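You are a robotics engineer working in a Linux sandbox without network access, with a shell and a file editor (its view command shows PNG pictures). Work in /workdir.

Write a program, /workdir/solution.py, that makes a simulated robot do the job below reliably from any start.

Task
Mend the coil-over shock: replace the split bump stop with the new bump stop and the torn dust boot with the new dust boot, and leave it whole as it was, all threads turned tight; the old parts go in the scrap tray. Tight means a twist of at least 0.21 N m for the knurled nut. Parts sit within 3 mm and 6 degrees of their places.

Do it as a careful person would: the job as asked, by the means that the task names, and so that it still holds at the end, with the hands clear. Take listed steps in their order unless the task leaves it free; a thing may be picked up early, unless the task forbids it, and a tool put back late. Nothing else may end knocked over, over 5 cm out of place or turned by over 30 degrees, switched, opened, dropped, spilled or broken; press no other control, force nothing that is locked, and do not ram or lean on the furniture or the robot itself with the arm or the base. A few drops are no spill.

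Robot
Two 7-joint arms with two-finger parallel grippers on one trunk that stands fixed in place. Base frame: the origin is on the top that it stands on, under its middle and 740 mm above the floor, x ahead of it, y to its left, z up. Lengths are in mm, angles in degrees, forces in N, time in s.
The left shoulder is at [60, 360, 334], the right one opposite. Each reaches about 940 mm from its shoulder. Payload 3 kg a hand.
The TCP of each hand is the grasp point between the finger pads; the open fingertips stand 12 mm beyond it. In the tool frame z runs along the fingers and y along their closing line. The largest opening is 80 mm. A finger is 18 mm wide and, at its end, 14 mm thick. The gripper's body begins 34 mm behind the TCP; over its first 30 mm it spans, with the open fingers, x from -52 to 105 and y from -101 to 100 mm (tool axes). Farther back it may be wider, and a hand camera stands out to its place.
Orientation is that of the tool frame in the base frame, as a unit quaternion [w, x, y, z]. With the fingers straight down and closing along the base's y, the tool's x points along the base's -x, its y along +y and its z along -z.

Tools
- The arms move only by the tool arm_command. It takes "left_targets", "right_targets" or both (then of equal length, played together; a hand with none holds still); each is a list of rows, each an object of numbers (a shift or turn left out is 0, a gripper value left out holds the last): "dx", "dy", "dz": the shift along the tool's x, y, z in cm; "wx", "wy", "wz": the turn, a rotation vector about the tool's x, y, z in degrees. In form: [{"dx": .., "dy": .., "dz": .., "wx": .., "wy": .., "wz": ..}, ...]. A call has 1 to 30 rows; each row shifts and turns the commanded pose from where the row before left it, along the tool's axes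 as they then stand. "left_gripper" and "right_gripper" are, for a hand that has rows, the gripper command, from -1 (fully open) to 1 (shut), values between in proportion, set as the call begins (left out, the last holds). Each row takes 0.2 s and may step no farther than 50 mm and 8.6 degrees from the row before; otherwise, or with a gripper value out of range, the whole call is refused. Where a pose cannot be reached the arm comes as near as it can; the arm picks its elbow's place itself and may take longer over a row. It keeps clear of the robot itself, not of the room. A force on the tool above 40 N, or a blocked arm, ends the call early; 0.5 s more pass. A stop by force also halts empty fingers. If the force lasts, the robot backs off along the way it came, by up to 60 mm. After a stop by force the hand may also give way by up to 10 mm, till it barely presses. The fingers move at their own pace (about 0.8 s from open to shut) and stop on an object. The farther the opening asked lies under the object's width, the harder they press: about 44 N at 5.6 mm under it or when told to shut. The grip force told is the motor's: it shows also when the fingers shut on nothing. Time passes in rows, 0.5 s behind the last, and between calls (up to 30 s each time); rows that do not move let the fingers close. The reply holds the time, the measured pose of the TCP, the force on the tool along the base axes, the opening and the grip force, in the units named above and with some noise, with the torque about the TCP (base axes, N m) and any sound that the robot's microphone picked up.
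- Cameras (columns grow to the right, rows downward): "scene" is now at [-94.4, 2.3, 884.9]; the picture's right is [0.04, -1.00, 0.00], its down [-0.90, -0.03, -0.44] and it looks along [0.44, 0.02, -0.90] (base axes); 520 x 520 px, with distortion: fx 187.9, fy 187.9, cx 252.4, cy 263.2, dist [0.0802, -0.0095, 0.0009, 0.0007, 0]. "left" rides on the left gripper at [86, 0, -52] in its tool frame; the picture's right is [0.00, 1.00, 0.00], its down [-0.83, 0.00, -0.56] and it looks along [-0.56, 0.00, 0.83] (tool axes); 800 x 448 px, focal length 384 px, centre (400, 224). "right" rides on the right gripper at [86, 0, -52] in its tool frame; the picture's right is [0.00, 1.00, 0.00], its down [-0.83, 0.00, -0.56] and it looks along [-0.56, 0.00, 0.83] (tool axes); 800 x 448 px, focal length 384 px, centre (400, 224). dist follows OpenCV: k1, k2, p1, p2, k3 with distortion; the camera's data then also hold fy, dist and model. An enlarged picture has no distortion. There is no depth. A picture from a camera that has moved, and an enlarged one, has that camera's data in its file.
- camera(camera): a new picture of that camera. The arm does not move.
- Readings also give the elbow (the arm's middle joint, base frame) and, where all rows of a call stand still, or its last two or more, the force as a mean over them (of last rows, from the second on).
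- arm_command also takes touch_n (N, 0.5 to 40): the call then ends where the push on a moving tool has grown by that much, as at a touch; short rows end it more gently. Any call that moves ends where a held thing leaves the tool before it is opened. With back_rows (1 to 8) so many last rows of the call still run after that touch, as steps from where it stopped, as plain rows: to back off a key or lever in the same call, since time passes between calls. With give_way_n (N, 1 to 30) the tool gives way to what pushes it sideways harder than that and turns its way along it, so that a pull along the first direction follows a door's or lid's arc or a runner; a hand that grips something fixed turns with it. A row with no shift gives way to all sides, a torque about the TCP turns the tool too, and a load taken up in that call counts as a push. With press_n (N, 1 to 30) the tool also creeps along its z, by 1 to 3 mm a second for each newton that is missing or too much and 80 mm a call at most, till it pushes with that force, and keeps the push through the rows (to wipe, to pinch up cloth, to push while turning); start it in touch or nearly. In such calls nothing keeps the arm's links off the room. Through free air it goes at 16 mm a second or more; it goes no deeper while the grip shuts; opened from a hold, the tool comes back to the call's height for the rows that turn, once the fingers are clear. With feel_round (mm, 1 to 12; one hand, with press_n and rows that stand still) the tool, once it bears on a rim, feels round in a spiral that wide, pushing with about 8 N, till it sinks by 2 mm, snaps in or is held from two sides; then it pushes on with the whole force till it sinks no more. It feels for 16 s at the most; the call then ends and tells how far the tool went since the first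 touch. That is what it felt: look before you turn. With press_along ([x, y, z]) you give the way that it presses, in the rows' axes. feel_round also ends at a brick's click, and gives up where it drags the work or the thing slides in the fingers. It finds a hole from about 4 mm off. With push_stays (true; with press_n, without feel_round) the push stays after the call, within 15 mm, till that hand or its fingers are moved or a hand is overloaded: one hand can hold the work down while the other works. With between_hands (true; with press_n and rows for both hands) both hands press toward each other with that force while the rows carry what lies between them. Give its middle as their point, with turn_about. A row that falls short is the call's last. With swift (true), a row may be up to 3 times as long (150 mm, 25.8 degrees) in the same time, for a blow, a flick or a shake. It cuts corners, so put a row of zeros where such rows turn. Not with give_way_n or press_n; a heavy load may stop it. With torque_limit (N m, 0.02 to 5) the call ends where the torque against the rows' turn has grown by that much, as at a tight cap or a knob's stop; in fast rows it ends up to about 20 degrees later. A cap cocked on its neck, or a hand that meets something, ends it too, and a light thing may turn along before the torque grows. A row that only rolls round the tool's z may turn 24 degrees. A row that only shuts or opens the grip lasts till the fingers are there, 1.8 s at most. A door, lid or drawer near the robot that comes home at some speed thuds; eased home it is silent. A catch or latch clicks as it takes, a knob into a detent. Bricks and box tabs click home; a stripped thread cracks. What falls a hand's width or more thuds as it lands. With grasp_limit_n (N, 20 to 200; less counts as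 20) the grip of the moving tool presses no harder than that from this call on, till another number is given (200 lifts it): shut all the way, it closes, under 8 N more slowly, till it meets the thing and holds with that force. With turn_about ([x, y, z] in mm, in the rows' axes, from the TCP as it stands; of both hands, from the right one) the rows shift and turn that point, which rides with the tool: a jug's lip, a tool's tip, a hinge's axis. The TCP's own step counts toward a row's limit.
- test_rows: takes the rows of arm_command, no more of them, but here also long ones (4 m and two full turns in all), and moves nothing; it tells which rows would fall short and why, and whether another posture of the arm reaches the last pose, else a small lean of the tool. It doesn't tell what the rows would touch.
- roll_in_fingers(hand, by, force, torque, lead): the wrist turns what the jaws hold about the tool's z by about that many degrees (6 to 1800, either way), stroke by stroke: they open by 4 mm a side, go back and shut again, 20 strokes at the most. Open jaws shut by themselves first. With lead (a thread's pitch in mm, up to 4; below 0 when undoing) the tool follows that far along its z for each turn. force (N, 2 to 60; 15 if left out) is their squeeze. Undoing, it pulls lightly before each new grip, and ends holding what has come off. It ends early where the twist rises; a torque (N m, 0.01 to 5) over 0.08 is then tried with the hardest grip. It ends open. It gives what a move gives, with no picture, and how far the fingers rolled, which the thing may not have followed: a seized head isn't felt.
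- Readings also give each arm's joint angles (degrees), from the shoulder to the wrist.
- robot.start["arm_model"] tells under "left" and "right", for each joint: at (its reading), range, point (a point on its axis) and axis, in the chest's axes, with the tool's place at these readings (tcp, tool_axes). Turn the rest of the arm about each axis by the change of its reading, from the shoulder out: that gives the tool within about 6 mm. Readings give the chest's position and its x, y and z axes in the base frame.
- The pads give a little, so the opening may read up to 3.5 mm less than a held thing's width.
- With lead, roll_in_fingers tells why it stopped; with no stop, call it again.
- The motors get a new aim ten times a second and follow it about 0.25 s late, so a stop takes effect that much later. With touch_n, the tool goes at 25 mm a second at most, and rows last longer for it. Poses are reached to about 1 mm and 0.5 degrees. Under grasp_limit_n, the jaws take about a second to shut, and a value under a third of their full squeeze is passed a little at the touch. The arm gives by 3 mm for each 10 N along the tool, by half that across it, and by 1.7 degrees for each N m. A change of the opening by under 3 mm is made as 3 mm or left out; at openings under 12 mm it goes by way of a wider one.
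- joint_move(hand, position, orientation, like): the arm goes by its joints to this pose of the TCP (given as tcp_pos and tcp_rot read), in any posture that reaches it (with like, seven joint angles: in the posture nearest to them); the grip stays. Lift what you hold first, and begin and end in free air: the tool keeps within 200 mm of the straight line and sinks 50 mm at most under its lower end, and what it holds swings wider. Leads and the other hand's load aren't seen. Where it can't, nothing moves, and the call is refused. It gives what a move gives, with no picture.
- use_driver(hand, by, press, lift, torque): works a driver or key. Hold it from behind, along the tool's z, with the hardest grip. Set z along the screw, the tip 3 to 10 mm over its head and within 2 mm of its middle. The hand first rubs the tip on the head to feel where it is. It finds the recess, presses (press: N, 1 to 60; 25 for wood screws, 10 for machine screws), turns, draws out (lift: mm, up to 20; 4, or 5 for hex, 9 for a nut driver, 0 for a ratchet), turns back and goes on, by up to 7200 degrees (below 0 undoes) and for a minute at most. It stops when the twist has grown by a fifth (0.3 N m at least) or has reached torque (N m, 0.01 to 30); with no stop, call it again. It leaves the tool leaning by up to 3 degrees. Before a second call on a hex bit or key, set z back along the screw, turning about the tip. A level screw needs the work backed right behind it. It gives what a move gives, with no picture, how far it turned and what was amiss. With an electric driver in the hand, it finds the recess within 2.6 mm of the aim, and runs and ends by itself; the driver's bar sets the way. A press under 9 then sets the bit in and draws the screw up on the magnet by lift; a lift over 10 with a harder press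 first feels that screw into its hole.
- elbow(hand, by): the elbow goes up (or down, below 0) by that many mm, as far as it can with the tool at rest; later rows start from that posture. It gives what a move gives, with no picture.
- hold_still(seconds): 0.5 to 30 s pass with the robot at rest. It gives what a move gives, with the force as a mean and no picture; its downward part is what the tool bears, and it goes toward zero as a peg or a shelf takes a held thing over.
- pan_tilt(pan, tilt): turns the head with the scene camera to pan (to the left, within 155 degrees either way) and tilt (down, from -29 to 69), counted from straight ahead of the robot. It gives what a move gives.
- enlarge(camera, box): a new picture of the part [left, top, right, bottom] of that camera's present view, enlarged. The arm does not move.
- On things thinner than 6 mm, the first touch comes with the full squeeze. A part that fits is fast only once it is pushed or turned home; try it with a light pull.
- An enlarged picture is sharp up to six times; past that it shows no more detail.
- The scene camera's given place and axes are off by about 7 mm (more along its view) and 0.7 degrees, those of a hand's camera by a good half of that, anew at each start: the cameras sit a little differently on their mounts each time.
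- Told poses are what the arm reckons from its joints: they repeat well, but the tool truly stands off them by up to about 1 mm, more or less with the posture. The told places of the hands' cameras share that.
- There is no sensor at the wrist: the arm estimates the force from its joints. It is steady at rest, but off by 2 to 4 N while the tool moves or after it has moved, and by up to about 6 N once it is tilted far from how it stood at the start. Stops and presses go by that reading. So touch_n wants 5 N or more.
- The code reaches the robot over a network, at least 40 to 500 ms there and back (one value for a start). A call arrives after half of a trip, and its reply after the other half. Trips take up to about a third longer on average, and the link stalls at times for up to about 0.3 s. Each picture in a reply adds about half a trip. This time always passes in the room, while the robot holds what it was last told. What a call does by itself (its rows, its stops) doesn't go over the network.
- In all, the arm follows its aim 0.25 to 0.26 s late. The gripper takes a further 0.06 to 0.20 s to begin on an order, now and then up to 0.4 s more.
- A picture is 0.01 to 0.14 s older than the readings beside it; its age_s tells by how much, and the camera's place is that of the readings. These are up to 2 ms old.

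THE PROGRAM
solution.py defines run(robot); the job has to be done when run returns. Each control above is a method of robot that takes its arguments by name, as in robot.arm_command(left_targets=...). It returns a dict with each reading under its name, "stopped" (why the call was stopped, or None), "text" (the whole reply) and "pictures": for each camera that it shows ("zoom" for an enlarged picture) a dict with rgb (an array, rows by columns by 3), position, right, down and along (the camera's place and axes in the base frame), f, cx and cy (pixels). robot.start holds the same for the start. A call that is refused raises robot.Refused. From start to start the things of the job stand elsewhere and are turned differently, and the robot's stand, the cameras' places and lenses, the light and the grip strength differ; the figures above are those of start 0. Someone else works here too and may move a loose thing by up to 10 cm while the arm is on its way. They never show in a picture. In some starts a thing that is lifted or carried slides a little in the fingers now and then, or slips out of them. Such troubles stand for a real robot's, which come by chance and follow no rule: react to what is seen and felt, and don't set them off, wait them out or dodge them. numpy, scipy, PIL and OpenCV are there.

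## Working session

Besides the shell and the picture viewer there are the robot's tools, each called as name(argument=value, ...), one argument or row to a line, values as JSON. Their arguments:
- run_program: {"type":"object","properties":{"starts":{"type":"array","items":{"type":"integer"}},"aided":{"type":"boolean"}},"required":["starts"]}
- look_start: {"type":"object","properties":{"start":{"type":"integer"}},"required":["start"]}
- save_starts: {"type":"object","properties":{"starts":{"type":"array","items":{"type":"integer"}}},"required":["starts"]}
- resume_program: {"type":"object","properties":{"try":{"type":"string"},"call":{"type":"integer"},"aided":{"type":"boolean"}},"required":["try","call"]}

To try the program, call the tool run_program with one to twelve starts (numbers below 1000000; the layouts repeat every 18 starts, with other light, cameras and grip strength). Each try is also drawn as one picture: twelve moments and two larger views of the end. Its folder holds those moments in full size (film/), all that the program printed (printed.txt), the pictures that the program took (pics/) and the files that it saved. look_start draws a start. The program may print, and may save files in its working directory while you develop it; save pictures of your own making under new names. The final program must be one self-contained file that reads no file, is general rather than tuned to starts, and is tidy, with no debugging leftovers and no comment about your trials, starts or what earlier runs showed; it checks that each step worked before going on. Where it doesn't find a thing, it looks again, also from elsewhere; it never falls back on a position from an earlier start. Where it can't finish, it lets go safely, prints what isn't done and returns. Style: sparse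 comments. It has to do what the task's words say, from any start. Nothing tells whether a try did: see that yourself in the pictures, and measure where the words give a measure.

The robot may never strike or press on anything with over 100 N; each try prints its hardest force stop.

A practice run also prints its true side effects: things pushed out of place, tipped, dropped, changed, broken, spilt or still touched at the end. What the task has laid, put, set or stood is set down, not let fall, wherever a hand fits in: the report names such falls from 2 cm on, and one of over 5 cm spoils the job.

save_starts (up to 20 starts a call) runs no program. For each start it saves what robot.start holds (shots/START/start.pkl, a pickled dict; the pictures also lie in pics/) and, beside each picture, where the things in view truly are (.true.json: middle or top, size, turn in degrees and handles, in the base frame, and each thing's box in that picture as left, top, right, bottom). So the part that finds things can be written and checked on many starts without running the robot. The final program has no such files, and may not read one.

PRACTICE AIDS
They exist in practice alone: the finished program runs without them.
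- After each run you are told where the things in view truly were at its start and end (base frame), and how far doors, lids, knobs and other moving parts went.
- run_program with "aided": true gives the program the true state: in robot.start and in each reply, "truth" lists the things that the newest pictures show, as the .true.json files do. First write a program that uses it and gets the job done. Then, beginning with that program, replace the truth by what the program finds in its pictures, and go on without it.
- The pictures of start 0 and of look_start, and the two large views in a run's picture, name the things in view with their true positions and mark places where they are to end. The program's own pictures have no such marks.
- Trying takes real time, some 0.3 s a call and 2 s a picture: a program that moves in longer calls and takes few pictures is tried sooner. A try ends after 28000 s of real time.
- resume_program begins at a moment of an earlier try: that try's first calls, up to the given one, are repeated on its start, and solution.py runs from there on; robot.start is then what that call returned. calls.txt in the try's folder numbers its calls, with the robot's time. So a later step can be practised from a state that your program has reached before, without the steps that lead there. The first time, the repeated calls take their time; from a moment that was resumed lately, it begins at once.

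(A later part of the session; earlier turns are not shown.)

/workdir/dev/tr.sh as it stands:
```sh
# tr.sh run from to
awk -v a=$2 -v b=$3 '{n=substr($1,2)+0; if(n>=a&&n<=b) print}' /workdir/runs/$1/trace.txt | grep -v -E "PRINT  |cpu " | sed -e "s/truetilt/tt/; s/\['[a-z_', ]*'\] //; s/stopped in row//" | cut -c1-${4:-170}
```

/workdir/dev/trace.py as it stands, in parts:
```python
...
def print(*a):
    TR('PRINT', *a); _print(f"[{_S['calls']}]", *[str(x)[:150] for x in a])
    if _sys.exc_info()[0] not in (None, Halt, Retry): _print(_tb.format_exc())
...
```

```bash
cd /workdir; cat dev/lg.py; python3 - <<'P'
import json,numpy as np
def show(r,a,b):
    for l in open(f'runs/{r}/log.jsonl'):
        d=json.loads(l)
        if d['kind']=='call' and a<=d['call']<=b and d['left_tcp_pos'] and d['name']!='camera':
            print(d['call'],d['where'][-22:],d['args'].get('left_targets'),d['left_tcp_pos'],d['left_contact_force'],d['left_moment'],d['left_width'],d['left_gripper_force'],d['left_joint angles'][6],(d['stopped'] or '')[:30], [t for t in d['text'] if t][:1])
show('037_start27',368,378); print(); show('037_start25',493,498); show('037_start25',545,640)
P
```

```text
import json,sys,numpy as np
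run=sys.argv[1]; a,b=int(sys.argv[2]),int(sys.argv[3]); names=sys.argv[4:]
for l in open(f'/workdir/runs/{run}/log.jsonl'):
    d=json.loads(l)
    if not a<=d['call']<=b: continue
    if d['kind']=='pic': print('      pic',d['tag']); continue
    if d['name'] in('camera','enlarge') : continue
    h='right' if 'right_targets' in d['args'] else 'left'
    print(d['call'],d['t'],d['name'][:4],{k.replace('left_','').replace('right_',''):(round(v,2) if isinstance(v,float) else v) for k,v in d['args'].items()},d[h+'_tcp_pos'],d[h+'_contact_force'],d[h+'_width'],(d['stopped'] or '')[:70],[(t['centre'],t['tilt']) for t in d['truth'] or [] if any(n in t['name'] for n in names)])
368 rew_on/line_up/go/move 1 [331.0, -99.7, 211.1] [-0.2, -0.9, -1.1] [0.03, 0.11, -0.14] 29.7 24.0 100.9  []
370 rew_on/line_up/go/move 1 [329.7, -100.5, 209.0] [-0.1, -0.7, 0.7] [0.11, 0.03, -0.08] 29.7 23.9 100.5  []
371 screw_on/lower/move 8 [330.5, -100.5, 202.2] [-0.9, -0.7, 0.0] [0.23, -0.12, -0.04] 29.0 24.2 100.5 stopped in row 8 (left hand):  ["stopped in row 8 (left hand): the force on the tool changed by as much as was asked; the commanded pose now lies on the row's line, as far along as the tool got"]
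372 screw_on/roll 15 [330.7, -100.7, 201.5] [-1.2, -0.4, 3.6] [0.1, -0.25, -0.17] 29.0 24.3 -185.0  []
373 screw_on/tug 2 [330.2, -99.9, 202.3] [-2.1, -0.5, -2.0] [0.12, -0.23, -0.07] 29.0 23.7 -185.0  []
374 screw_on/tug 1 [330.1, -100.2, 201.6] [-1.3, -0.4, 1.5] [0.14, -0.1, -0.07] 29.0 23.5 -184.8  []
375 screw_on/release/grip 1 [329.9, -100.4, 199.7] [-0.7, -1.4, -0.6] [0.26, -0.12, -0.04] 42.0 0.0 -184.7  []
376 tighten/round_nut/grip 1 [329.9, -100.4, 199.6] [-0.6, -1.4, -0.6] [0.27, -0.11, -0.03] 52.1 0.1 -184.7  []
377 hten/round_nut/go/move 1 [330.3, -99.1, 216.9] [-1.7, -1.7, -2.7] [0.29, 0.05, 0.02] 52.1 0.1 -185.6  []
378 hten/round_nut/go/move None [330.2, -99.2, 216.9] [-1.8, -1.7, -2.6] [0.27, 0.03, 0.03] 52.1 0.1 -185.6  []

493 rew_on/line_up/go/move 1 [330.0, 0.1, 208.5] [0.1, 2.8, -2.4] [-0.41, 0.18, -0.04] 29.0 22.3 61.4  []
494 screw_on/lower/move 8 [330.1, -0.8, 201.9] [1.4, 3.8, -1.6] [-0.3, 0.14, -0.21] 29.3 22.5 61.0 stopped in row 6 (left hand):  ["stopped in row 6 (left hand): the force on the tool changed by as much as was asked; the commanded pose now lies on the row's line, as far along as the tool got"]
495 screw_on/roll 15 [330.3, -0.5, 200.7] [3.1, 4.8, 2.2] [-0.49, 0.16, 0.06] 29.0 22.3 -195.3  []
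496 screw_on/tug 2 [330.3, -0.5, 200.7] [6.5, 1.9, -6.9] [-0.46, 0.11, 0.02] 29.0 22.7 -195.1  []
497 screw_on/tug 1 [330.3, -0.5, 200.7] [4.1, 4.8, 1.5] [-0.46, 0.16, 0.02] 29.0 22.2 -195.0  []
498 screw_on/release/grip 1 [330.3, -0.4, 200.6] [1.5, 3.4, -1.2] [-0.47, 0.14, 0.04] 42.0 0.1 -195.0  []
546 n/round_nut/lower/move 13 [330.1, 0.1, 194.4] [2.3, 2.8, -0.7] [-0.45, 0.12, -0.14] 51.9 0.1 57.0  []
547 screw_on/tighten/grip 1 [330.4, -0.1, 194.4] [4.2, -0.8, -0.6] [-0.45, 0.15, -0.12] 29.9 17.8 57.0  []
548 screw_on/tighten/roll 15 [330.5, -0.3, 194.3] [0.8, 2.3, -1.2] [-0.21, 0.17, 0.05] 29.9 18.4 32.0 stopped in row 3 (left hand):  ['stopped in row 3 (left hand): the torque grew by the amount asked; the commanded pose is now the measured one']
549 tighten/round_nut/grip 1 [330.5, -0.3, 194.3] [1.3, 3.0, -1.8] [-0.23, 0.19, 0.03] 51.9 0.0 31.9  []
550 hten/round_nut/go/move 1 [330.3, 0.8, 217.6] [1.4, 2.3, -0.9] [-0.25, 0.05, -0.04] 51.9 0.0 32.9  []
551 tighten/round_nut/roll 2 [330.4, 0.4, 217.9] [-0.4, 2.8, 0.0] [-0.31, -0.1, -0.13] 51.9 0.1 57.9  []
553 n/round_nut/lower/move 13 [330.0, 0.4, 195.0] [1.3, 2.2, -1.5] [-0.19, 0.31, 0.11] 51.9 0.0 56.8  []
554 screw_on/tighten/grip 1 [330.4, -0.1, 195.1] [3.1, 0.0, -1.3] [-0.15, 0.22, 0.04] 29.5 37.5 56.7  []
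555 screw_on/tighten/roll 1 [330.5, -0.1, 195.1] [0.7, 2.0, -0.7] [-0.26, 0.15, -0.04] 29.5 37.0 54.0  []
556 screw_on/tighten/roll 1 [330.5, -0.1, 195.1] [0.7, 2.0, -0.8] [-0.34, 0.21, 0.04] 29.5 37.0 51.4  []
557 screw_on/tighten/roll 1 [330.6, -0.1, 195.1] [2.7, -2.0, -1.6] [-0.36, 0.16, -0.06] 29.5 36.7 48.5  []
558 screw_on/tighten/roll 1 [330.6, -0.1, 195.1] [1.9, -2.4, -2.0] [-0.19, 0.12, -0.06] 29.5 36.6 45.7  []
559 screw_on/tighten/roll 1 [330.7, -0.1, 195.1] [2.6, -1.3, -2.5] [-0.22, 0.07, 0.01] 29.5 36.7 42.9  []
560 screw_on/tighten/roll 1 [330.7, -0.1, 195.1] [2.6, -1.2, -2.8] [-0.41, 0.26, -0.02] 29.5 36.1 40.3  []
561 screw_on/tighten/roll 1 [330.7, -0.2, 195.1] [3.4, -0.4, -2.4] [-0.47, 0.34, -0.14] 29.5 36.5 37.0  []
562 screw_on/tighten/roll 1 [330.7, -0.2, 195.1] [2.6, -1.3, -1.4] [-0.42, 0.2, -0.05] 29.5 36.6 34.5  []
563 screw_on/tighten/roll 1 [330.7, -0.2, 195.1] [2.0, -0.8, -1.3] [-0.36, 0.26, -0.04] 29.5 36.6 31.8  []
564 screw_on/tighten/roll 1 [330.8, -0.3, 195.1] [1.9, -1.0, -1.0] [-0.38, 0.3, -0.07] 29.5 37.1 29.0  []
565 screw_on/tighten/roll 1 [330.8, -0.3, 195.0] [2.2, -1.6, -1.7] [-0.24, 0.26, 0.02] 29.5 37.4 26.4  []
566 screw_on/tighten/roll 1 [330.8, -0.3, 195.0] [1.6, -2.3, -0.8] [-0.4, 0.11, 0.04] 29.5 37.0 23.5  []
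567 screw_on/tighten/roll 1 [330.8, -0.4, 195.0] [2.6, -2.0, -1.3] [-0.28, 0.06, -0.05] 29.5 37.3 21.1  []
568 screw_on/tighten/roll 1 [330.8, -0.4, 195.0] [2.6, -2.2, -0.2] [-0.23, 0.25, 0.06] 29.5 37.5 17.9  []
569 screw_on/tighten/roll 1 [330.8, -0.4, 195.0] [2.0, -1.7, -0.1] [-0.32, 0.25, 0.02] 29.5 36.6 15.4  []
570 screw_on/tighten/roll 1 [330.8, -0.5, 195.0] [0.5, -1.3, -0.4] [-0.25, 0.19, 0.05] 29.5 36.9 12.7  []
571 screw_on/tighten/roll 1 [330.8, -0.5, 195.0] [1.7, -2.4, -0.9] [-0.05, 0.1, -0.1] 29.5 36.4 10.2  []
572 screw_on/tighten/roll 1 [330.8, -0.5, 195.0] [1.8, -1.9, -0.5] [-0.04, 0.21, -0.02] 29.5 36.4 7.5  []
573 screw_on/tighten/roll 1 [330.8, -0.6, 195.0] [1.5, -2.4, -1.2] [-0.18, 0.15, -0.03] 29.5 36.8 4.7  []
574 screw_on/tighten/roll 1 [330.8, -0.6, 195.0] [1.7, -3.0, -1.5] [-0.27, 0.16, -0.09] 29.5 37.0 1.6  []
575 screw_on/tighten/roll 1 [330.8, -0.6, 195.0] [1.8, -3.1, -1.7] [-0.14, 0.11, -0.04] 29.5 37.3 -1.2  []
576 screw_on/tighten/roll 1 [330.8, -0.8, 194.8] [2.2, -2.4, -1.4] [-0.15, 0.08, -0.06] 29.5 36.8 -3.6  []
577 screw_on/tighten/roll 1 [330.8, -0.8, 194.8] [2.5, -3.1, -1.1] [-0.09, 0.14, 0.03] 29.5 36.8 -6.2  []
578 screw_on/tighten/roll 1 [330.8, -0.8, 194.8] [1.9, -2.1, -0.8] [-0.29, 0.07, 0.09] 29.5 36.7 -8.7  []
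579 tighten/round_nut/grip 1 [330.8, -0.8, 194.8] [0.5, 1.8, -0.9] [-0.27, 0.03, 0.06] 52.4 0.0 -8.7  []
580 hten/round_nut/go/move 1 [330.3, 0.4, 219.4] [0.9, 3.7, -1.0] [-0.4, 0.09, 0.04] 52.4 0.1 -7.7  []
581 tighten/round_nut/roll 4 [330.8, 0.6, 218.8] [0.3, 2.1, -0.2] [-0.2, 0.02, 0.13] 52.4 0.1 57.6  []
583 n/round_nut/lower/move 14 [330.9, 0.5, 194.1] [1.8, 1.8, -0.2] [-0.22, 0.1, 0.1] 52.4 0.0 56.5  []
584 screw_on/tighten/grip 1 [330.8, 0.4, 194.1] [2.1, 1.6, -0.1] [-0.19, 0.09, 0.1] 29.7 37.3 56.5  []
585 screw_on/tighten/roll 1 [330.8, 0.4, 194.1] [1.0, 2.1, -0.2] [-0.19, 0.01, 0.06] 29.7 36.7 53.5  []
586 screw_on/tighten/roll 1 [330.8, 0.3, 194.1] [2.8, 2.1, 0.3] [-0.19, 0.1, -0.06] 29.7 37.2 51.2  []
587 screw_on/tighten/roll 1 [330.9, 0.3, 194.1] [1.5, 1.5, 0.4] [-0.19, 0.11, -0.13] 29.7 37.1 48.2  []
588 screw_on/tighten/roll 1 [330.9, 0.2, 194.1] [2.2, 2.7, 0.3] [-0.23, 0.24, -0.09] 29.7 37.5 45.6  []
589 screw_on/tighten/roll 1 [331.0, 0.2, 194.0] [1.2, 2.2, 0.5] [-0.19, 0.08, 0.1] 29.7 36.8 42.3  []
590 screw_on/tighten/roll 1 [331.0, 0.2, 194.0] [2.0, 1.9, 0.1] [-0.19, 0.18, 0.04] 29.7 37.0 39.7  []
591 screw_on/tighten/roll 1 [331.0, 0.1, 194.0] [2.0, 2.4, 0.6] [-0.22, 0.18, 0.09] 29.7 36.9 36.8  []
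592 screw_on/tighten/roll 1 [331.0, 0.1, 194.0] [2.3, 1.6, -1.2] [-0.1, 0.23, 0.09] 29.7 37.2 34.3  []
593 screw_on/tighten/roll 1 [331.1, -0.0, 194.0] [2.3, 1.0, 0.1] [-0.09, 0.18, 0.1] 29.7 37.2 31.4  []
594 screw_on/tighten/roll 1 [331.1, -0.0, 194.0] [7.8, -1.6, -1.3] [-0.11, 0.34, -0.06] 29.7 36.6 29.0  []
595 screw_on/tighten/roll 1 [331.0, -0.2, 193.7] [7.0, -0.9, -1.1] [-0.17, 0.16, -0.03] 29.7 36.9 26.0  []
596 screw_on/tighten/roll 1 [331.0, -0.3, 193.7] [6.5, -0.6, -1.1] [-0.11, 0.24, -0.14] 29.7 36.9 23.3  []
597 screw_on/tighten/roll 1 [331.1, -0.3, 193.7] [6.0, -1.0, -1.4] [-0.06, 0.2, -0.06] 29.7 36.9 20.3  []
598 screw_on/tighten/roll 1 [331.0, -0.4, 193.7] [5.2, -1.7, -1.0] [-0.06, 0.16, -0.03] 29.7 36.1 17.6  []
599 screw_on/tighten/roll 1 [331.1, -0.4, 193.7] [2.1, -0.6, -1.8] [-0.24, 0.15, -0.04] 29.7 37.2 15.0  []
600 screw_on/tighten/roll 1 [331.0, -0.5, 193.7] [2.6, -1.6, -1.3] [-0.11, 0.13, 0.01] 29.7 36.5 12.1  []
601 screw_on/tighten/roll 1 [331.0, -0.5, 193.7] [2.0, -2.7, -1.1] [-0.03, 0.12, 0.07] 29.7 37.4 9.4  []
602 screw_on/tighten/roll 1 [331.0, -0.6, 193.7] [3.0, -2.6, -0.6] [-0.09, 0.1, 0.07] 29.7 37.3 6.6  []
603 screw_on/tighten/roll 1 [331.0, -0.6, 193.7] [2.1, -1.8, -0.9] [-0.17, -0.08, 0.0] 29.7 37.0 3.9  []
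604 screw_on/tighten/roll 1 [331.0, -0.7, 193.7] [3.5, -2.0, -1.0] [-0.22, 0.11, 0.0] 29.7 37.3 1.4  []
605 screw_on/tighten/roll 1 [331.0, -0.7, 193.7] [2.7, -2.7, -1.1] [-0.13, 0.06, -0.08] 29.7 37.1 -1.3  []
606 screw_on/tighten/roll 1 [331.0, -0.8, 193.6] [3.4, -3.6, -0.8] [-0.16, 0.07, -0.06] 29.7 36.8 -4.3  []
607 screw_on/tighten/roll 1 [330.9, -0.8, 193.6] [2.6, -3.3, -1.1] [-0.16, -0.06, 0.07] 29.7 36.6 -6.6  []
608 screw_on/tighten/roll 1 [330.9, -0.9, 193.6] [2.6, -3.2, -1.3] [-0.24, 0.04, 0.16] 29.7 37.2 -9.8  []
609 tighten/round_nut/grip 1 [330.9, -0.8, 193.5] [0.5, 1.5, -1.3] [-0.28, 0.01, 0.13] 51.7 0.0 -9.7  []
610 hten/round_nut/go/move 1 [330.0, 0.1, 218.3] [2.1, 2.6, -1.4] [-0.19, 0.06, -0.08] 51.7 0.2 -8.5  []
611 tighten/round_nut/roll 4 [330.5, 0.6, 217.5] [0.3, 2.2, -0.5] [-0.24, -0.01, -0.18] 51.7 0.2 57.4  []
613 n/round_nut/lower/move 14 [330.0, -0.1, 193.3] [0.3, 2.5, -0.1] [-0.3, 0.04, -0.07] 51.7 0.0 56.2  []
614 screw_on/tighten/grip 1 [330.1, -0.2, 193.3] [1.2, 1.8, 0.1] [-0.29, 0.04, -0.09] 29.0 37.6 56.2  []
615 screw_on/tighten/roll 1 [330.1, -0.2, 193.3] [0.9, -0.4, 0.1] [-0.37, -0.04, -0.06] 29.0 36.9 53.2  []
616 screw_on/tighten/roll 1 [330.2, -0.2, 193.3] [3.0, -1.2, 0.6] [-0.15, 0.04, -0.13] 29.0 36.6 50.3  []
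617 screw_on/tighten/roll 1 [330.2, -0.2, 193.3] [4.5, -2.1, 0.7] [-0.07, 0.19, -0.21] 29.0 36.8 47.8  []
618 screw_on/tighten/roll 1 [330.2, -0.3, 193.3] [2.0, -1.2, 0.7] [-0.1, 0.07, -0.16] 29.0 37.2 44.5  []
619 screw_on/tighten/roll 1 [330.2, -0.3, 193.3] [2.5, -0.7, 0.4] [-0.15, 0.03, -0.1] 29.0 36.9 42.0  []
620 screw_on/tighten/roll 1 [330.2, -0.3, 193.3] [1.2, 0.2, -0.2] [-0.33, -0.05, 0.04] 29.0 36.9 39.0  []
621 screw_on/tighten/roll 1 [330.2, -0.3, 193.3] [1.6, -0.8, -0.5] [-0.17, -0.05, 0.15] 29.0 36.7 36.2  []
622 screw_on/tighten/roll 1 [330.2, -0.3, 193.2] [3.5, -1.9, -0.4] [-0.07, 0.03, 0.32] 29.0 37.7 33.4  []
623 screw_on/tighten/roll 1 [330.2, -0.3, 193.2] [2.4, -1.1, -0.1] [-0.19, 0.0, 0.15] 29.0 36.6 30.9  []
624 screw_on/tighten/roll 1 [330.2, -0.4, 193.2] [2.4, -1.3, -0.1] [-0.01, 0.02, 0.14] 29.0 36.8 28.0  []
625 screw_on/tighten/roll 1 [330.2, -0.4, 193.2] [3.3, -1.6, -0.1] [-0.08, 0.15, 0.03] 29.0 36.6 25.2  []
626 screw_on/tighten/roll 1 [330.3, -0.4, 193.2] [1.9, -1.3, -0.7] [-0.1, 0.11, 0.03] 29.0 36.9 22.4  []
627 screw_on/tighten/roll 1 [330.3, -0.4, 193.2] [4.7, -2.8, -1.2] [0.12, 0.32, -0.02] 29.0 36.5 19.7  []
628 screw_on/tighten/roll 1 [330.3, -0.4, 193.2] [4.0, -2.8, -2.0] [0.04, 0.25, 0.05] 29.0 36.9 16.9  []
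629 screw_on/tighten/roll 1 [330.3, -0.4, 193.2] [2.4, -2.2, -1.0] [0.02, 0.11, -0.02] 29.0 37.4 14.0  []
630 screw_on/tighten/roll 1 [330.3, -0.5, 193.2] [2.8, -2.3, -0.8] [-0.02, 0.21, -0.05] 29.0 36.6 11.7  []
631 screw_on/tighten/roll 1 [330.3, -0.5, 193.2] [2.9, -2.6, -1.0] [0.04, 0.16, 0.0] 29.0 37.3 8.5  []
632 screw_on/tighten/roll 1 [330.3, -0.5, 193.1] [3.0, -2.6, -0.1] [-0.16, 0.04, -0.06] 29.0 36.8 5.8  []
633 screw_on/tighten/roll 1 [330.3, -0.5, 193.1] [3.3, -1.9, -0.6] [-0.15, 0.22, 0.0] 29.0 37.1 3.2  []
634 screw_on/tighten/roll 1 [330.3, -0.5, 193.1] [2.6, -2.0, -1.1] [-0.21, 0.18, 0.05] 29.0 37.0 0.5  []
635 screw_on/tighten/roll 1 [330.3, -0.6, 193.1] [2.7, -2.3, -1.8] [-0.13, 0.16, 0.02] 29.0 36.9 -2.1  []
636 screw_on/tighten/roll 1 [330.3, -0.6, 193.1] [3.0, -2.1, -1.9] [-0.17, 0.2, 0.04] 29.0 37.6 -4.6  []
637 screw_on/tighten/roll 1 [330.3, -0.6, 193.1] [2.0, -2.6, -1.9] [-0.19, 0.06, 0.05] 29.0 37.3 -7.5  []
638 screw_on/tighten/roll 1 [330.3, -0.6, 193.1] [2.4, -2.8, -2.5] [-0.18, 0.07, -0.15] 29.0 37.4 -10.3  []
639 screw_on/tighten/grip 1 [330.3, -0.6, 193.0] [0.8, 1.4, -2.4] [-0.26, 0.04, -0.15] 51.9 0.0 -10.2  []
640 w_on/tighten/lift/move 1 [329.9, 0.2, 229.3] [0.1, 2.3, -1.9] [-0.15, -0.1, -0.29] 51.9 0.0 -8.5  []
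```

```bash
cd /workdir; python3 - <<'P'
import json,numpy as np,glob
np.set_printoptions(linewidth=220,suppress=True,precision=2)
for r in sorted(glob.glob('runs/03[47]_start*')):
    cur=[];out=[];z=None;g=0
    for l in open(f'{r}/log.jsonl'):
        d=json.loads(l)
        if d['kind']=='pic':
            for t in d['truth'] or []:
                if t['name']=='knurled nut': z=(t['centre'][2],t['yaw'])
            if cur: out.append((z0,z,g,cur)); cur=[]
            continue
        if d['where'].endswith('tighten/roll'):
            h='left' if 'left_targets' in d['args'] else 'right'
            if d['args'][h+'_targets']==1:
                if not cur: z0=z
                cur.append(int(round(d[h+'_moment'][2]*100))); g=d[h+'_gripper_force']
    for o in out: print(r[5:],o[0],o[1],round(o[2]),' '.join(map(str,o[3])))
P
grep -h "see knurled" runs/037_start{20,21,26,28,29,18}/trace.txt | grep -v "tilt [1-9]" | awk '{print $10,$15}' | tr '\n' ' ' | fold -w 220
```

```text
034_start19 (187.0, -75.0) (187.0, -93.0) 41 35 35 28 19 11 -12 15 52 66 36 45 52 42 27 30 39 33 21 16 20 27 18 38 74
034_start21 (187.0, -54.0) (187.0, -83.0) 42 14 45 35 50 62 38 45 58 41 54 45 46 33 38 9 3 -6 35 56 65 37 38 -2 31
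034_start24 (187.0, -47.0) (187.0, -58.0) 42 40 34 29 5 1 0 16 19 16 35 63 43 35 22 15 7 3 -12 -16 19 38 47 34 22
034_start26 (187.0, -51.0) (187.0, -52.0) 32 34 14 29 36 -5 11 16 44 56 53 31 38 28 18 26 23 3 32 45 49 52 33 44 32
034_start29 (187.0, -82.0) (187.0, -83.0) 41 34 63 49 36 19 24 18 -1 -3 -9 18 45 57 44 33 31 30 19 17 4 25 58 60 59
034_start30 (187.0, -102.0) (187.0, -111.0) 43 20 22 46 25 25 7 11 -13 -33 5 37 47 36 17 20 25 21 5 -8 -13 20 41 53 37
034_start33 (187.0, -44.0) (187.0, -50.0) 38 14 3 17 58 40 45 54 57 40 37 13 25 8 1 15 57 45 48 42 32 36 21 16 3
037_start18 (187.0, -66.0) (187.0, -81.0) 46 32 13 14 19 47 60 36 54 29 29 14 4 7 3 34 54 53 37 30 30 7 5 6 -5
037_start20 (187.0, -51.0) (187.0, -52.0) 36 25 10 36 62 45 47 47 41 4 16 11 -6 11 61 46 40 24 38 25 21 18 -2 7 42
037_start21 (187.0, -83.0) (187.0, -88.0) 42 59 37 42 55 35 31 18 13 0 34 67 64 56 30 33 6 14 4 -1 30 69 63 52 27
037_start23 (187.0, 58.0) (187.0, 57.0) 40 63 46 44 35 25 21 8 10 37 62 40 41 36 24 19 2 9 -8 28 44 31 39 44 25
037_start25 (189.0, 24.0) (189.0, -47.0) 37 -4 4 -6 -6 1 -2 -14 -5 -4 -7 2 4 -5 6 2 5 -10 -2 -3 -9 -4 -6 3 9
037_start25 (189.0, -47.0) (188.0, -120.0) 37 6 -6 -13 -9 10 4 9 9 10 -6 -3 -14 -6 -3 -4 1 7 7 0 0 -8 -6 7 16
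037_start25 (188.0, -120.0) (188.0, 169.0) 37 -6 -13 -21 -16 -10 4 15 32 15 14 3 3 -2 5 -2 -5 0 -6 0 5 2 4 5 -15
037_start26 (187.0, -45.0) (187.0, -87.0) 32 26 25 11 5 10 38 53 49 46 59 46 58 29 26 -3 10 13 21 19 14 45 27 48 27
037_start28 (187.0, 5.0) (187.0, 0.0) 44 45 33 38 26 26 18 10 13 -5 7 32 45 29 21 14 16 6 0 -13 -2 27 40 23 3
037_start29 (187.0, -53.0) (187.0, -55.0) 41 21 53 55 46 34 23 18 9 8 3 -10 19 55 35 46 26 16 27 15 18 0 26 63 60
037_start30 (187.0, 72.0) (187.0, 69.0) 42 60 66 57 48 48 24 42 2 2 8 41 62 46 42 38 26 21 -4 -4 -6 17 35 46 30
037_start34 (187.0, 144.0) (187.0, 136.0) 42 54 59 48 51 47 37 29 5 -6 55 69 55 62 53 48 36 34 23 13 19 46 71 62 53
```

```bash
cd /workdir; python3 - <<'P'
import json,numpy as np,glob,re
for r in sorted(glob.glob('runs/0[23]*_start*')):
    try: L=[json.loads(l) for l in open(f'{r}/log.jsonl')]
    except: continue
    C=[d for d in L if d['kind']=='call' and 'where' in d]
    T=open(f'{r}/trace.txt').read()
    for i,d in enumerate(C):
        if d['where'].endswith('screw_on/roll'):
            h='left' if 'left_targets' in d['args'] else 'right'
            f=lambda d:f"{d[h+'_tcp_pos'][2]:.1f}/{d[h+'_contact_force'][2]:.0f}"
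            hold=[m for m in re.finditer(r"\[(\d+) \d+s\]   hold knurled nut w (\S+) (\[.*?\]) lean (\S+) .*err (\[.*?\])",T) if int(m[1])<d['call']][-1]
            see=[m for m in re.finditer(r"\[(\d+) \d+s\]   see .*knurled nut (\S+) \w+ at \[.*?, (\S+)\] tilt",T) if int(m[1])>d['call']][:3]
            print(r[5:],d['call'],'touch',f(C[i-1]),'roll',f(d),'tug',[f(x) for x in C[i+1:i+4] if x[h+'_tcp_pos']],'w',C[i-1][h+'_width'],d[h+'_width'],hold[3],hold[4],[m[3] for m in see],'dxy',np.round(np.subtract(d[h+'_tcp_pos'],C[i-1][h+'_tcp_pos'])[:2],1))
P
```

```text
Traceback (most recent call last):
  File "<stdin>", line 6, in <module>
FileNotFoundError: [Errno 2] No such file or directory: 'runs/022_start1/trace.txt'
```

```bash
cd /workdir; cat > dev/catch.py <<'P'
import json,numpy as np,glob,re,sys
for r in sorted(x for p in sys.argv[1:] for x in glob.glob(f'/workdir/runs/{p}')):
    try: L=[json.loads(l) for l in open(f'{r}/log.jsonl')]; T=open(f'{r}/trace.txt').read()
    except: continue
    C=[d for d in L if d['kind']=='call' and 'where' in d]
    for i,d in enumerate(C):
        if d['where'].endswith('screw_on/roll'):
            h='left' if 'left_targets' in d['args'] else 'right'
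            f=lambda d:f"{d[h+'_tcp_pos'][2]:.1f}/{d[h+'_contact_force'][2]:.0f}"
            hold=[m for m in re.finditer(r"\[(\d+) \d+s\]   hold knurled nut w (\S+) (\[.*?\]) lean (\S+) .*err (\[.*?\])",T) if int(m[1])<d['call']][-1]
            see=[m for m in re.finditer(r"\[(\d+) \d+s\]   see .*knurled nut (\S+) \w+ at \[.*?, (\S+)\] tilt",T) if int(m[1])>d['call']][:3]
            print(r[14:],d['call'],'touch',f(C[i-1]),'roll',f(d),'tug',[f(x) for x in C[i+1:i+4] if x[h+'_tcp_pos']],'w',C[i-1][h+'_width'],d[h+'_width'],hold[3],hold[4],[m[3] for m in see],np.round(np.subtract(d[h+'_tcp_pos'],C[i-1][h+'_tcp_pos'])[:2],1))
P
python3 dev/catch.py '0[23]*_start*'
```

```text
027_start0 332 touch 201.3/-2 roll 199.8/5 tug ['199.8/-3', '199.8/2', '197.5/-0'] w 29.1 29.1 [0.31, -0.4, 4.11] 0.69 ['196.3', '194.8', '193.7'] [0.2 0.1]
027_start9 442 touch 201.7/3 roll 200.7/3 tug ['200.7/-5', '200.7/3', '200.6/1'] w 29.2 29.2 [-0.61, 1.27, 5.15] 0.43 ['195.9', '194.7', '193.5'] [ 1.1 -0.3]
029_start13 539 touch 202.1/-1 roll 201.0/1 tug ['201.0/-6', '201.0/1', '200.8/-1'] w 29.1 29.1 [-0.34, 0.01, 5.16] 0.66 ['195.4', '194.4', '193.1'] [0.7 0. ]
029_start5 388 touch 202.3/-5 roll 201.2/3 tug ['201.2/-5', '201.2/3', '201.1/0'] w 29.2 29.2 [-0.6, 0.78, 6.9] 0.26 ['195.0', '193.6', '192.4'] [ 0.7 -0.3]
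034_start19 337 touch 201.9/1 roll 200.4/3 tug ['200.4/-5', '200.4/3', '200.3/-1'] w 29.4 29.0 [0.03, -0.43, 5.53] 0.78 ['195.9', '194.5', '193.3'] [0.1 0.7]
034_start21 365 touch 201.6/-0 roll 200.2/4 tug ['200.2/-4', '200.2/4', '200.1/-1'] w 29.5 29.1 [0.17, -0.26, 3.86] 0.21 ['196.3', '195.0', '193.9'] [-1.   0.9]
034_start24 334 touch 202.1/1 roll 200.9/6 tug ['200.9/-2', '200.9/2', '198.6/-0'] w 29.2 29.2 [-0.44, -0.77, 5.04] 0.21 ['196.5', '195.1', '193.7'] [ 0.9 -0.3]
034_start26 344 touch 201.8/1 roll 200.7/1 tug ['200.7/-7', '200.7/1', '200.6/-1'] w 29.6 29.6 [0.14, -1.21, 5.27] 0.18 ['195.6', '194.4', '193.3'] [ 0.1 -0.1]
034_start29 360 touch 203.8/-0 roll 199.7/5 tug ['199.7/-3', '199.7/2', '199.7/1'] w 29.1 29.1 [-0.57, 0.09, 5.31] 0.18 ['196.3', '195.3', '193.9'] [ 1.1 -0.3]
034_start30 379 touch 202.1/2 roll 200.7/2 tug ['200.7/-4', '200.7/0', '199.9/-0'] w 30.0 30.0 [-1.0, -0.49, 5.48] -0.31 ['195.8', '194.8', '193.5'] [-0.6 -0.1]
034_start30 512 touch 202.2/-3 roll 201.3/4 tug ['201.3/-5', '201.3/1', '200.2/0'] w 29.2 29.2 [-0.32, -0.06, 5.27] -0.14 ['195.8', '194.7', '193.9'] [-0.3  0. ]
034_start33 347 touch 201.6/-3 roll 200.2/4 tug ['200.3/-5', '200.2/3', '199.2/1'] w 29.6 29.3 [0.4, -0.83, 5.59] 0.39 ['195.8', '194.7', '193.7'] [-0.1  0.3]
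037_start18 382 touch 201.8/0 roll 200.5/2 tug ['200.5/-5', '200.5/2', '200.4/0'] w 29.2 29.2 [-1.09, 0.95, 4.38] 0.5 ['196.2', '194.9', '193.7'] [ 1.4 -0.4]
037_start20 366 touch 203.0/0 roll 201.7/3 tug ['201.7/-3', '201.7/2', '201.6/1'] w 29.2 29.2 [-0.25, 0.92, 5.67] 0.61 ['195.8', '194.4', '193.5'] [ 1.  -0.5]
037_start21 344 touch 201.6/-1 roll 200.2/1 tug ['200.2/-6', '200.2/2', '200.2/-2'] w 29.7 29.1 [0.77, -0.74, 4.07] 0.47 ['196.1', '194.9', '193.5'] [-1.2 -0.9]
037_start23 402 touch 202.2/1 roll 200.9/2 tug ['200.9/-5', '200.9/0', '200.1/1'] w 29.7 29.4 [-0.62, -0.87, 5.66] 0.67 ['195.5', '194.3', '193.1'] [0.  0.3]
037_start25 495 touch 201.9/-2 roll 200.7/2 tug ['200.7/-7', '200.7/2', '200.6/-1'] w 29.3 29.0 [-1.11, 0.52, 5.2] 0.29 ['195.2', '194.1', '193.9'] [0.2 0.3]
037_start26 327 touch 203.8/2 roll 202.8/4 tug ['202.9/-3', '202.9/2', '202.8/-0'] w 29.6 29.6 [-0.86, -1.15, 6.7] -0.16 ['195.8', '194.4', '193.2'] [ 1.1 -0.4]
037_start27 372 touch 202.2/0 roll 201.5/4 tug ['202.3/-2', '201.6/2', '199.7/-1'] w 29.0 29.0 [-0.53, 0.11, 5.39] 0.43 ['186.2', '186.1', '186.2'] [ 0.2 -0.2]
037_start28 342 touch 201.1/-1 roll 200.5/2 tug ['202.0/-2', '200.4/2', '199.3/-1'] w 29.1 29.8 [0.46, -0.98, 4.54] 0.36 ['196.8', '195.6', '194.6'] [-0.2 -0.1]
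037_start29 420 touch 204.2/0 roll 203.3/3 tug ['203.3/-6', '203.3/2', '203.2/2'] w 29.7 28.9 [-1.04, 0.03, 7.17] -0.3 ['195.8', '194.7', '193.5'] [-0.1  1.3]
037_start30 499 touch 203.3/0 roll 201.4/2 tug ['201.4/-4', '201.4/1', '201.3/-1'] w 29.2 29.2 [-1.09, -0.25, 5.7] -0.45 ['196.7', '195.4', '194.3'] [ 0.3 -0.6]
037_start34 411 touch 201.9/0 roll 200.7/6 tug ['200.7/-3', '200.7/2', '198.6/-0'] w 29.1 29.1 [-0.33, 0.69, 4.78] 0.47 ['196.0', '194.8', '193.5'] [-1.   0.3]
```

```bash
cd /workdir; sh dev/tr.sh 037_start22 205 330 190 | grep -v "choose_grip [^n]\|choose_grip new dust" | head -110
```

```text
[206 325s]   hold split bump stop w 31.0 [-2.37, 0.87, 2.45] lean 42.43 at [453.0, 273.7, 41.8] tilt 13 err [-0.0, 0.7, 0.8] tt 12
[207 328s] stop:  13 (left hand): the force on the tool changed by as muc | scrap/set_down/lower/move
[210 330s]   see split bump stop 0.69 OK at [454.4, 273.5, 17.0] tilt 0 err [0.4, 0.5, 0.0] tt 0
[210 330s] ===== fit the new bump stop
[210 330s] pick_up new bump stop
[210 330s]   choose_grip new bump stop left [456.71, 62.1, 13.74, -26.9, -5.0] room 18.3 open 54
[214 337s]   see new bump stop 0.68 OK at [458.1, 63.8, 13.0] tilt 0 err [1.1, 0.8, -0.0] tt 0
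[214 337s]   choose_grip new bump stop left [458.05, 63.75, 13.74, -26.65, -5.0] room 17.96 open 54
[217 342s]   see new bump stop 0.64 OK at [458.4, 63.2, 13.0] tilt 0 err [1.4, 0.2, 0.0] tt 0
[217 342s]   choose_grip new bump stop left [458.35, 63.22, 13.74, -26.68, -5.0] room 17.49 open 54
[221 352s]   hold new bump stop w 26.0 [-1.68, 0.9, 0.71] lean -5.08 at [459.7, 63.9, 13.2] tilt 0 err [1.7, -0.1, 0.2] tt 0
[223 354s]   hold new bump stop w 26.0 [3.43, 1.37, -3.67] lean -5.27 at [455.1, 66.8, 41.8] tilt 0 err [-2.9, 2.8, 3.8] tt 0
[223 354s] put_on new bump stop
[223 354s] set_down new bump stop
[223 354s]   choose_spot new bump stop left [251.96, 107.47, 13.78, -182.39, -5.27] room 19.65 open 43
[225 362s] stop:  12 (left hand): the held thing left the tool; the comma | put_on/line_up/set_aside/set_down/travel/go/move
[225 362s] heard: thud
[226 362s] PRINT Trying again to fit the new bump stop: it slipped out of the fingers
[228 365s] ===== fit the new bump stop
[228 365s] find new bump stop
[229 365s]   see new bump stop 0.0 NO none
[229 365s] inspect new bump stop
[231 366s]   see new bump stop 0.0 NO at [330.6, 1.0, 122.7] tilt 0 err [0.6, -224.0, 109.7] tt 180
[233 369s]   see new bump stop 0.0 NO at [330.7, 1.0, 122.3] tilt 0 err [0.7, -224.0, 109.3] tt 180
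[234 369s]   see new bump stop 0.57 OK at [330.2, 227.2, 13.0] tilt 180 err [0.2, 2.2, 0.0] tt 180
[234 369s] pick_up new bump stop
[234 369s]   choose_grip new bump stop left [326.12, 221.52, 15.92, -126.16, 51.0] room 5.01 open 43
[239 378s]   see new bump stop 0.52 OK at [330.6, 226.0, 15.7] tilt 176 err [0.6, 1.0, 2.7] tt 180
[239 378s]   see torn dust boot 0.78 OK at [383.6, 263.8, 47.5] tilt 0 err [0.6, 0.8, -0.5] tt 0
[239 378s]   see split bump stop 0.69 OK at [454.8, 273.8, 17.0] tilt 0 err [0.8, 0.8, 0.0] tt 0
[239 378s]   choose_grip new bump stop left [326.17, 219.95, 22.66, -126.16, 58.0] room 6.27 open 43
[242 386s]   see new bump stop 0.4 NO at [330.2, 224.7, 13.0] tilt 180 err [0.2, -0.3, -0.0] tt 180
[242 386s] PRINT Trying again to fit the new bump stop: it is not where it was
[244 397s] ===== fit the new bump stop
[244 397s] find new bump stop
[245 397s]   see new bump stop 0.59 OK at [331.1, 226.4, 13.0] tilt 180 err [1.1, 1.4, -0.0] tt 180
[245 397s] pick_up new bump stop
[245 397s]   choose_grip new bump stop left [326.93, 220.8, 15.92, -126.21, 51.0] room 4.99 open 43
[250 404s]   see new bump stop 0.53 OK at [330.4, 225.1, 17.1] tilt 177 err [0.4, 0.1, 4.1] tt 180
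[250 404s]   see torn dust boot 0.77 OK at [383.5, 263.5, 47.5] tilt 0 err [0.5, 0.5, -0.5] tt 0
[250 404s]   see split bump stop 0.73 OK at [454.6, 273.5, 17.0] tilt 0 err [0.6, 0.5, -0.0] tt 0
[250 404s]   choose_grip new bump stop left [325.96, 218.95, 22.66, -126.46, 58.0] room 7.06 open 43
[253 412s]   see new bump stop 0.4 OK at [330.3, 226.6, 13.3] tilt 171 err [0.3, 1.6, 0.3] tt 180
[253 412s]   see torn dust boot 0.73 OK at [383.9, 263.5, 47.7] tilt 0 err [0.9, 0.5, -0.3] tt 0
[253 412s]   choose_grip new bump stop left [326.04, 220.67, 15.92, -126.63, 51.0] room 5.56 open 43
[257 425s]   hold new bump stop w 26.0 [-1.79, 0.15, 11.66] lean -137.03 at [330.4, 227.2, 7.7] tilt 172 err [1.4, 2.2, -5.3] tt 180
[259 426s]   hold new bump stop w 26.0 [1.32, 0.15, 9.79] lean -136.89 at [330.6, 227.6, 35.8] tilt 172 err [1.6, 2.6, -2.2] tt 180
[259 426s] put_on new bump stop
[259 426s] set_down new bump stop
[259 426s]   choose_spot new bump stop left [196.41, 88.97, 26.22, -253.24, -20.0] room 31.45 open 43
[263 452s]   hold new bump stop w 26.0 [-0.83, -0.57, 9.04] lean -136.77 at [196.6, 89.3, 127.6] tilt 137 err [-0.4, 2.3, -2.4] tt 129
[269 456s]   hold new bump stop w 26.0 [-1.29, -0.77, 9.69] lean -136.76 at [195.8, 92.7, 38.3] tilt 117 err [-0.2, 3.7, -1.7] tt 109
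[270 460s] stop:  14 (left hand): the force on the tool changed by as muc | put_on/line_up/set_aside/set_down/lower/move
[276 467s]   see new bump stop 0.47 OK at [198.3, 83.8, 17.0] tilt 91 err [0.3, 0.8, 2.0] tt 90
[276 467s] pick_up new bump stop
[276 467s]   choose_grip new bump stop left [198.9, 81.87, 16.99, -73.8, 9.0] room 21.89 open 54
[281 482s]   see new bump stop 0.56 OK at [198.2, 85.3, 17.1] tilt 92 err [0.2, 2.3, 2.1] tt 90
[281 482s]   see knurled nut 0.68 OK at [184.1, 3.2, 8.0] tilt 0 err [0.1, 1.2, -0.0] tt 0
[281 482s]   see spring top cap 0.71 OK at [196.8, -105.3, 10.5] tilt 0 err [0.8, 0.7, -0.5] tt 0
[281 482s]   choose_grip new bump stop left [198.79, 83.35, 17.12, -73.69, 9.0] room 21.42 open 54
[283 485s]   see new bump stop 0.53 OK at [198.1, 83.9, 14.7] tilt 90 err [0.1, 0.9, -0.3] tt 90
[283 485s]   see knurled nut 0.68 OK at [183.9, 2.7, 8.0] tilt 0 err [-0.1, 0.7, 0.0] tt 0
[283 485s]   choose_grip new bump stop left [198.64, 81.97, 14.74, -73.82, 9.0] room 22.12 open 54
[287 504s]   hold new bump stop w 26.5 [3.0, 0.65, -0.04] lean 99.01 at [199.4, 85.0, 15.2] tilt 90 err [0.4, 0.0, -0.8] tt 89
[289 506s]   hold new bump stop w 26.5 [3.07, 0.75, -0.08] lean 99.17 at [199.3, 85.6, 39.8] tilt 90 err [0.3, 0.6, -0.2] tt 89
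[289 506s] put_on new bump stop
[289 506s] set_down new bump stop
[289 506s]   choose_spot new bump stop left [195.76, 87.99, 16.75, -73.24, 20.0] room 29.67 open 43
[293 527s]   hold new bump stop w 26.5 [2.95, 0.92, -0.39] lean 99.1 at [196.1, 91.0, 127.5] tilt 79 err [1.1, -0.0, -0.5] tt 78
[296 528s]   hold new bump stop w 26.5 [3.22, 0.88, -0.35] lean 99.07 at [195.7, 90.7, 39.6] tilt 79 err [0.7, 0.7, -0.4] tt 79
[297 532s] stop:  13 (left hand): the force on the tool changed by as muc | put_on/line_up/set_aside/set_down/lower/move
[300 534s]   see new bump stop 0.48 OK at [195.0, 94.1, 14.1] tilt 90 err [1.0, 1.1, -0.9] tt 90
[300 534s] pick_up new bump stop
[300 534s]   choose_grip new bump stop left [195.59, 92.15, 14.27, -73.5, 9.0] room 18.78 open 54
[305 551s]   see new bump stop 0.57 OK at [195.3, 94.5, 15.0] tilt 93 err [1.3, 1.5, -0.0] tt 90
[305 551s]   see knurled nut 0.72 OK at [184.4, 3.1, 8.0] tilt 0 err [0.4, 1.1, -0.0] tt 0
[305 551s]   see spring top cap 0.71 OK at [197.1, -105.3, 10.5] tilt 0 err [1.1, 0.7, -0.5] tt 0
[305 551s]   choose_grip new bump stop left [195.85, 92.54, 15.07, -73.42, 9.0] room 18.59 open 54
[307 554s]   see new bump stop 0.51 OK at [194.7, 93.9, 14.7] tilt 90 err [0.7, 0.9, -0.3] tt 90
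[307 554s]   see knurled nut 0.65 OK at [183.9, 2.6, 8.0] tilt 0 err [-0.1, 0.6, 0.0] tt 0
[307 554s]   choose_grip new bump stop left [195.3, 91.96, 14.65, -73.56, 9.0] room 18.74 open 54
[311 574s]   hold new bump stop w 26.5 [1.01, 0.58, -0.47] lean 98.75 at [195.9, 93.6, 15.0] tilt 90 err [0.9, -0.4, -1.0] tt 90
[313 576s]   hold new bump stop w 26.5 [1.96, 0.5, -1.0] lean 98.5 at [195.5, 94.5, 40.6] tilt 90 err [0.5, 0.5, 0.6] tt 90
[313 576s] put_on new bump stop
[313 576s] set_down new bump stop
[313 576s]   choose_spot new bump stop left [255.08, 104.2, 14.96, -92.39, 10.0] room 27.13 open 43
[317 598s]   hold new bump stop w 26.5 [2.33, 0.56, -1.17] lean 98.58 at [256.0, 105.6, 126.0] tilt 88 err [1.0, 0.6, -0.0] tt 89
[320 599s]   hold new bump stop w 26.5 [2.52, 0.42, -1.26] lean 98.51 at [255.3, 106.0, 38.1] tilt 88 err [0.3, 1.0, 0.1] tt 89
[324 604s]   see new bump stop 0.49 OK at [255.2, 106.8, 15.3] tilt 90 err [0.2, 0.8, 0.3] tt 90
[324 604s] pick_up new bump stop
[324 604s]   choose_grip new bump stop left [255.09, 104.76, 15.25, -93.82, 9.0] room 25.96 open 54
[328 610s]   see new bump stop 0.54 OK at [255.5, 107.3, 15.9] tilt 92 err [0.5, 1.3, 0.9] tt 90
[328 610s]   see knurled nut 0.7 OK at [183.8, 3.5, 8.0] tilt 0 err [-0.2, 1.5, -0.0] tt 0
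[328 610s]   see spring top cap 0.68 OK at [196.4, -105.1, 10.5] tilt 0 err [0.4, 0.9, -0.5] tt 0
[328 610s]   choose_grip new bump stop left [255.44, 105.27, 15.98, -93.7, 9.0] room 25.8 open 54
[330 618s]   see new bump stop 0.5 OK at [255.0, 107.0, 16.2] tilt 90 err [0.0, 1.0, 1.2] tt 90
[330 618s]   choose_grip new bump stop left [254.97, 105.02, 16.24, -93.81, 9.0] room 25.74 open 54
```

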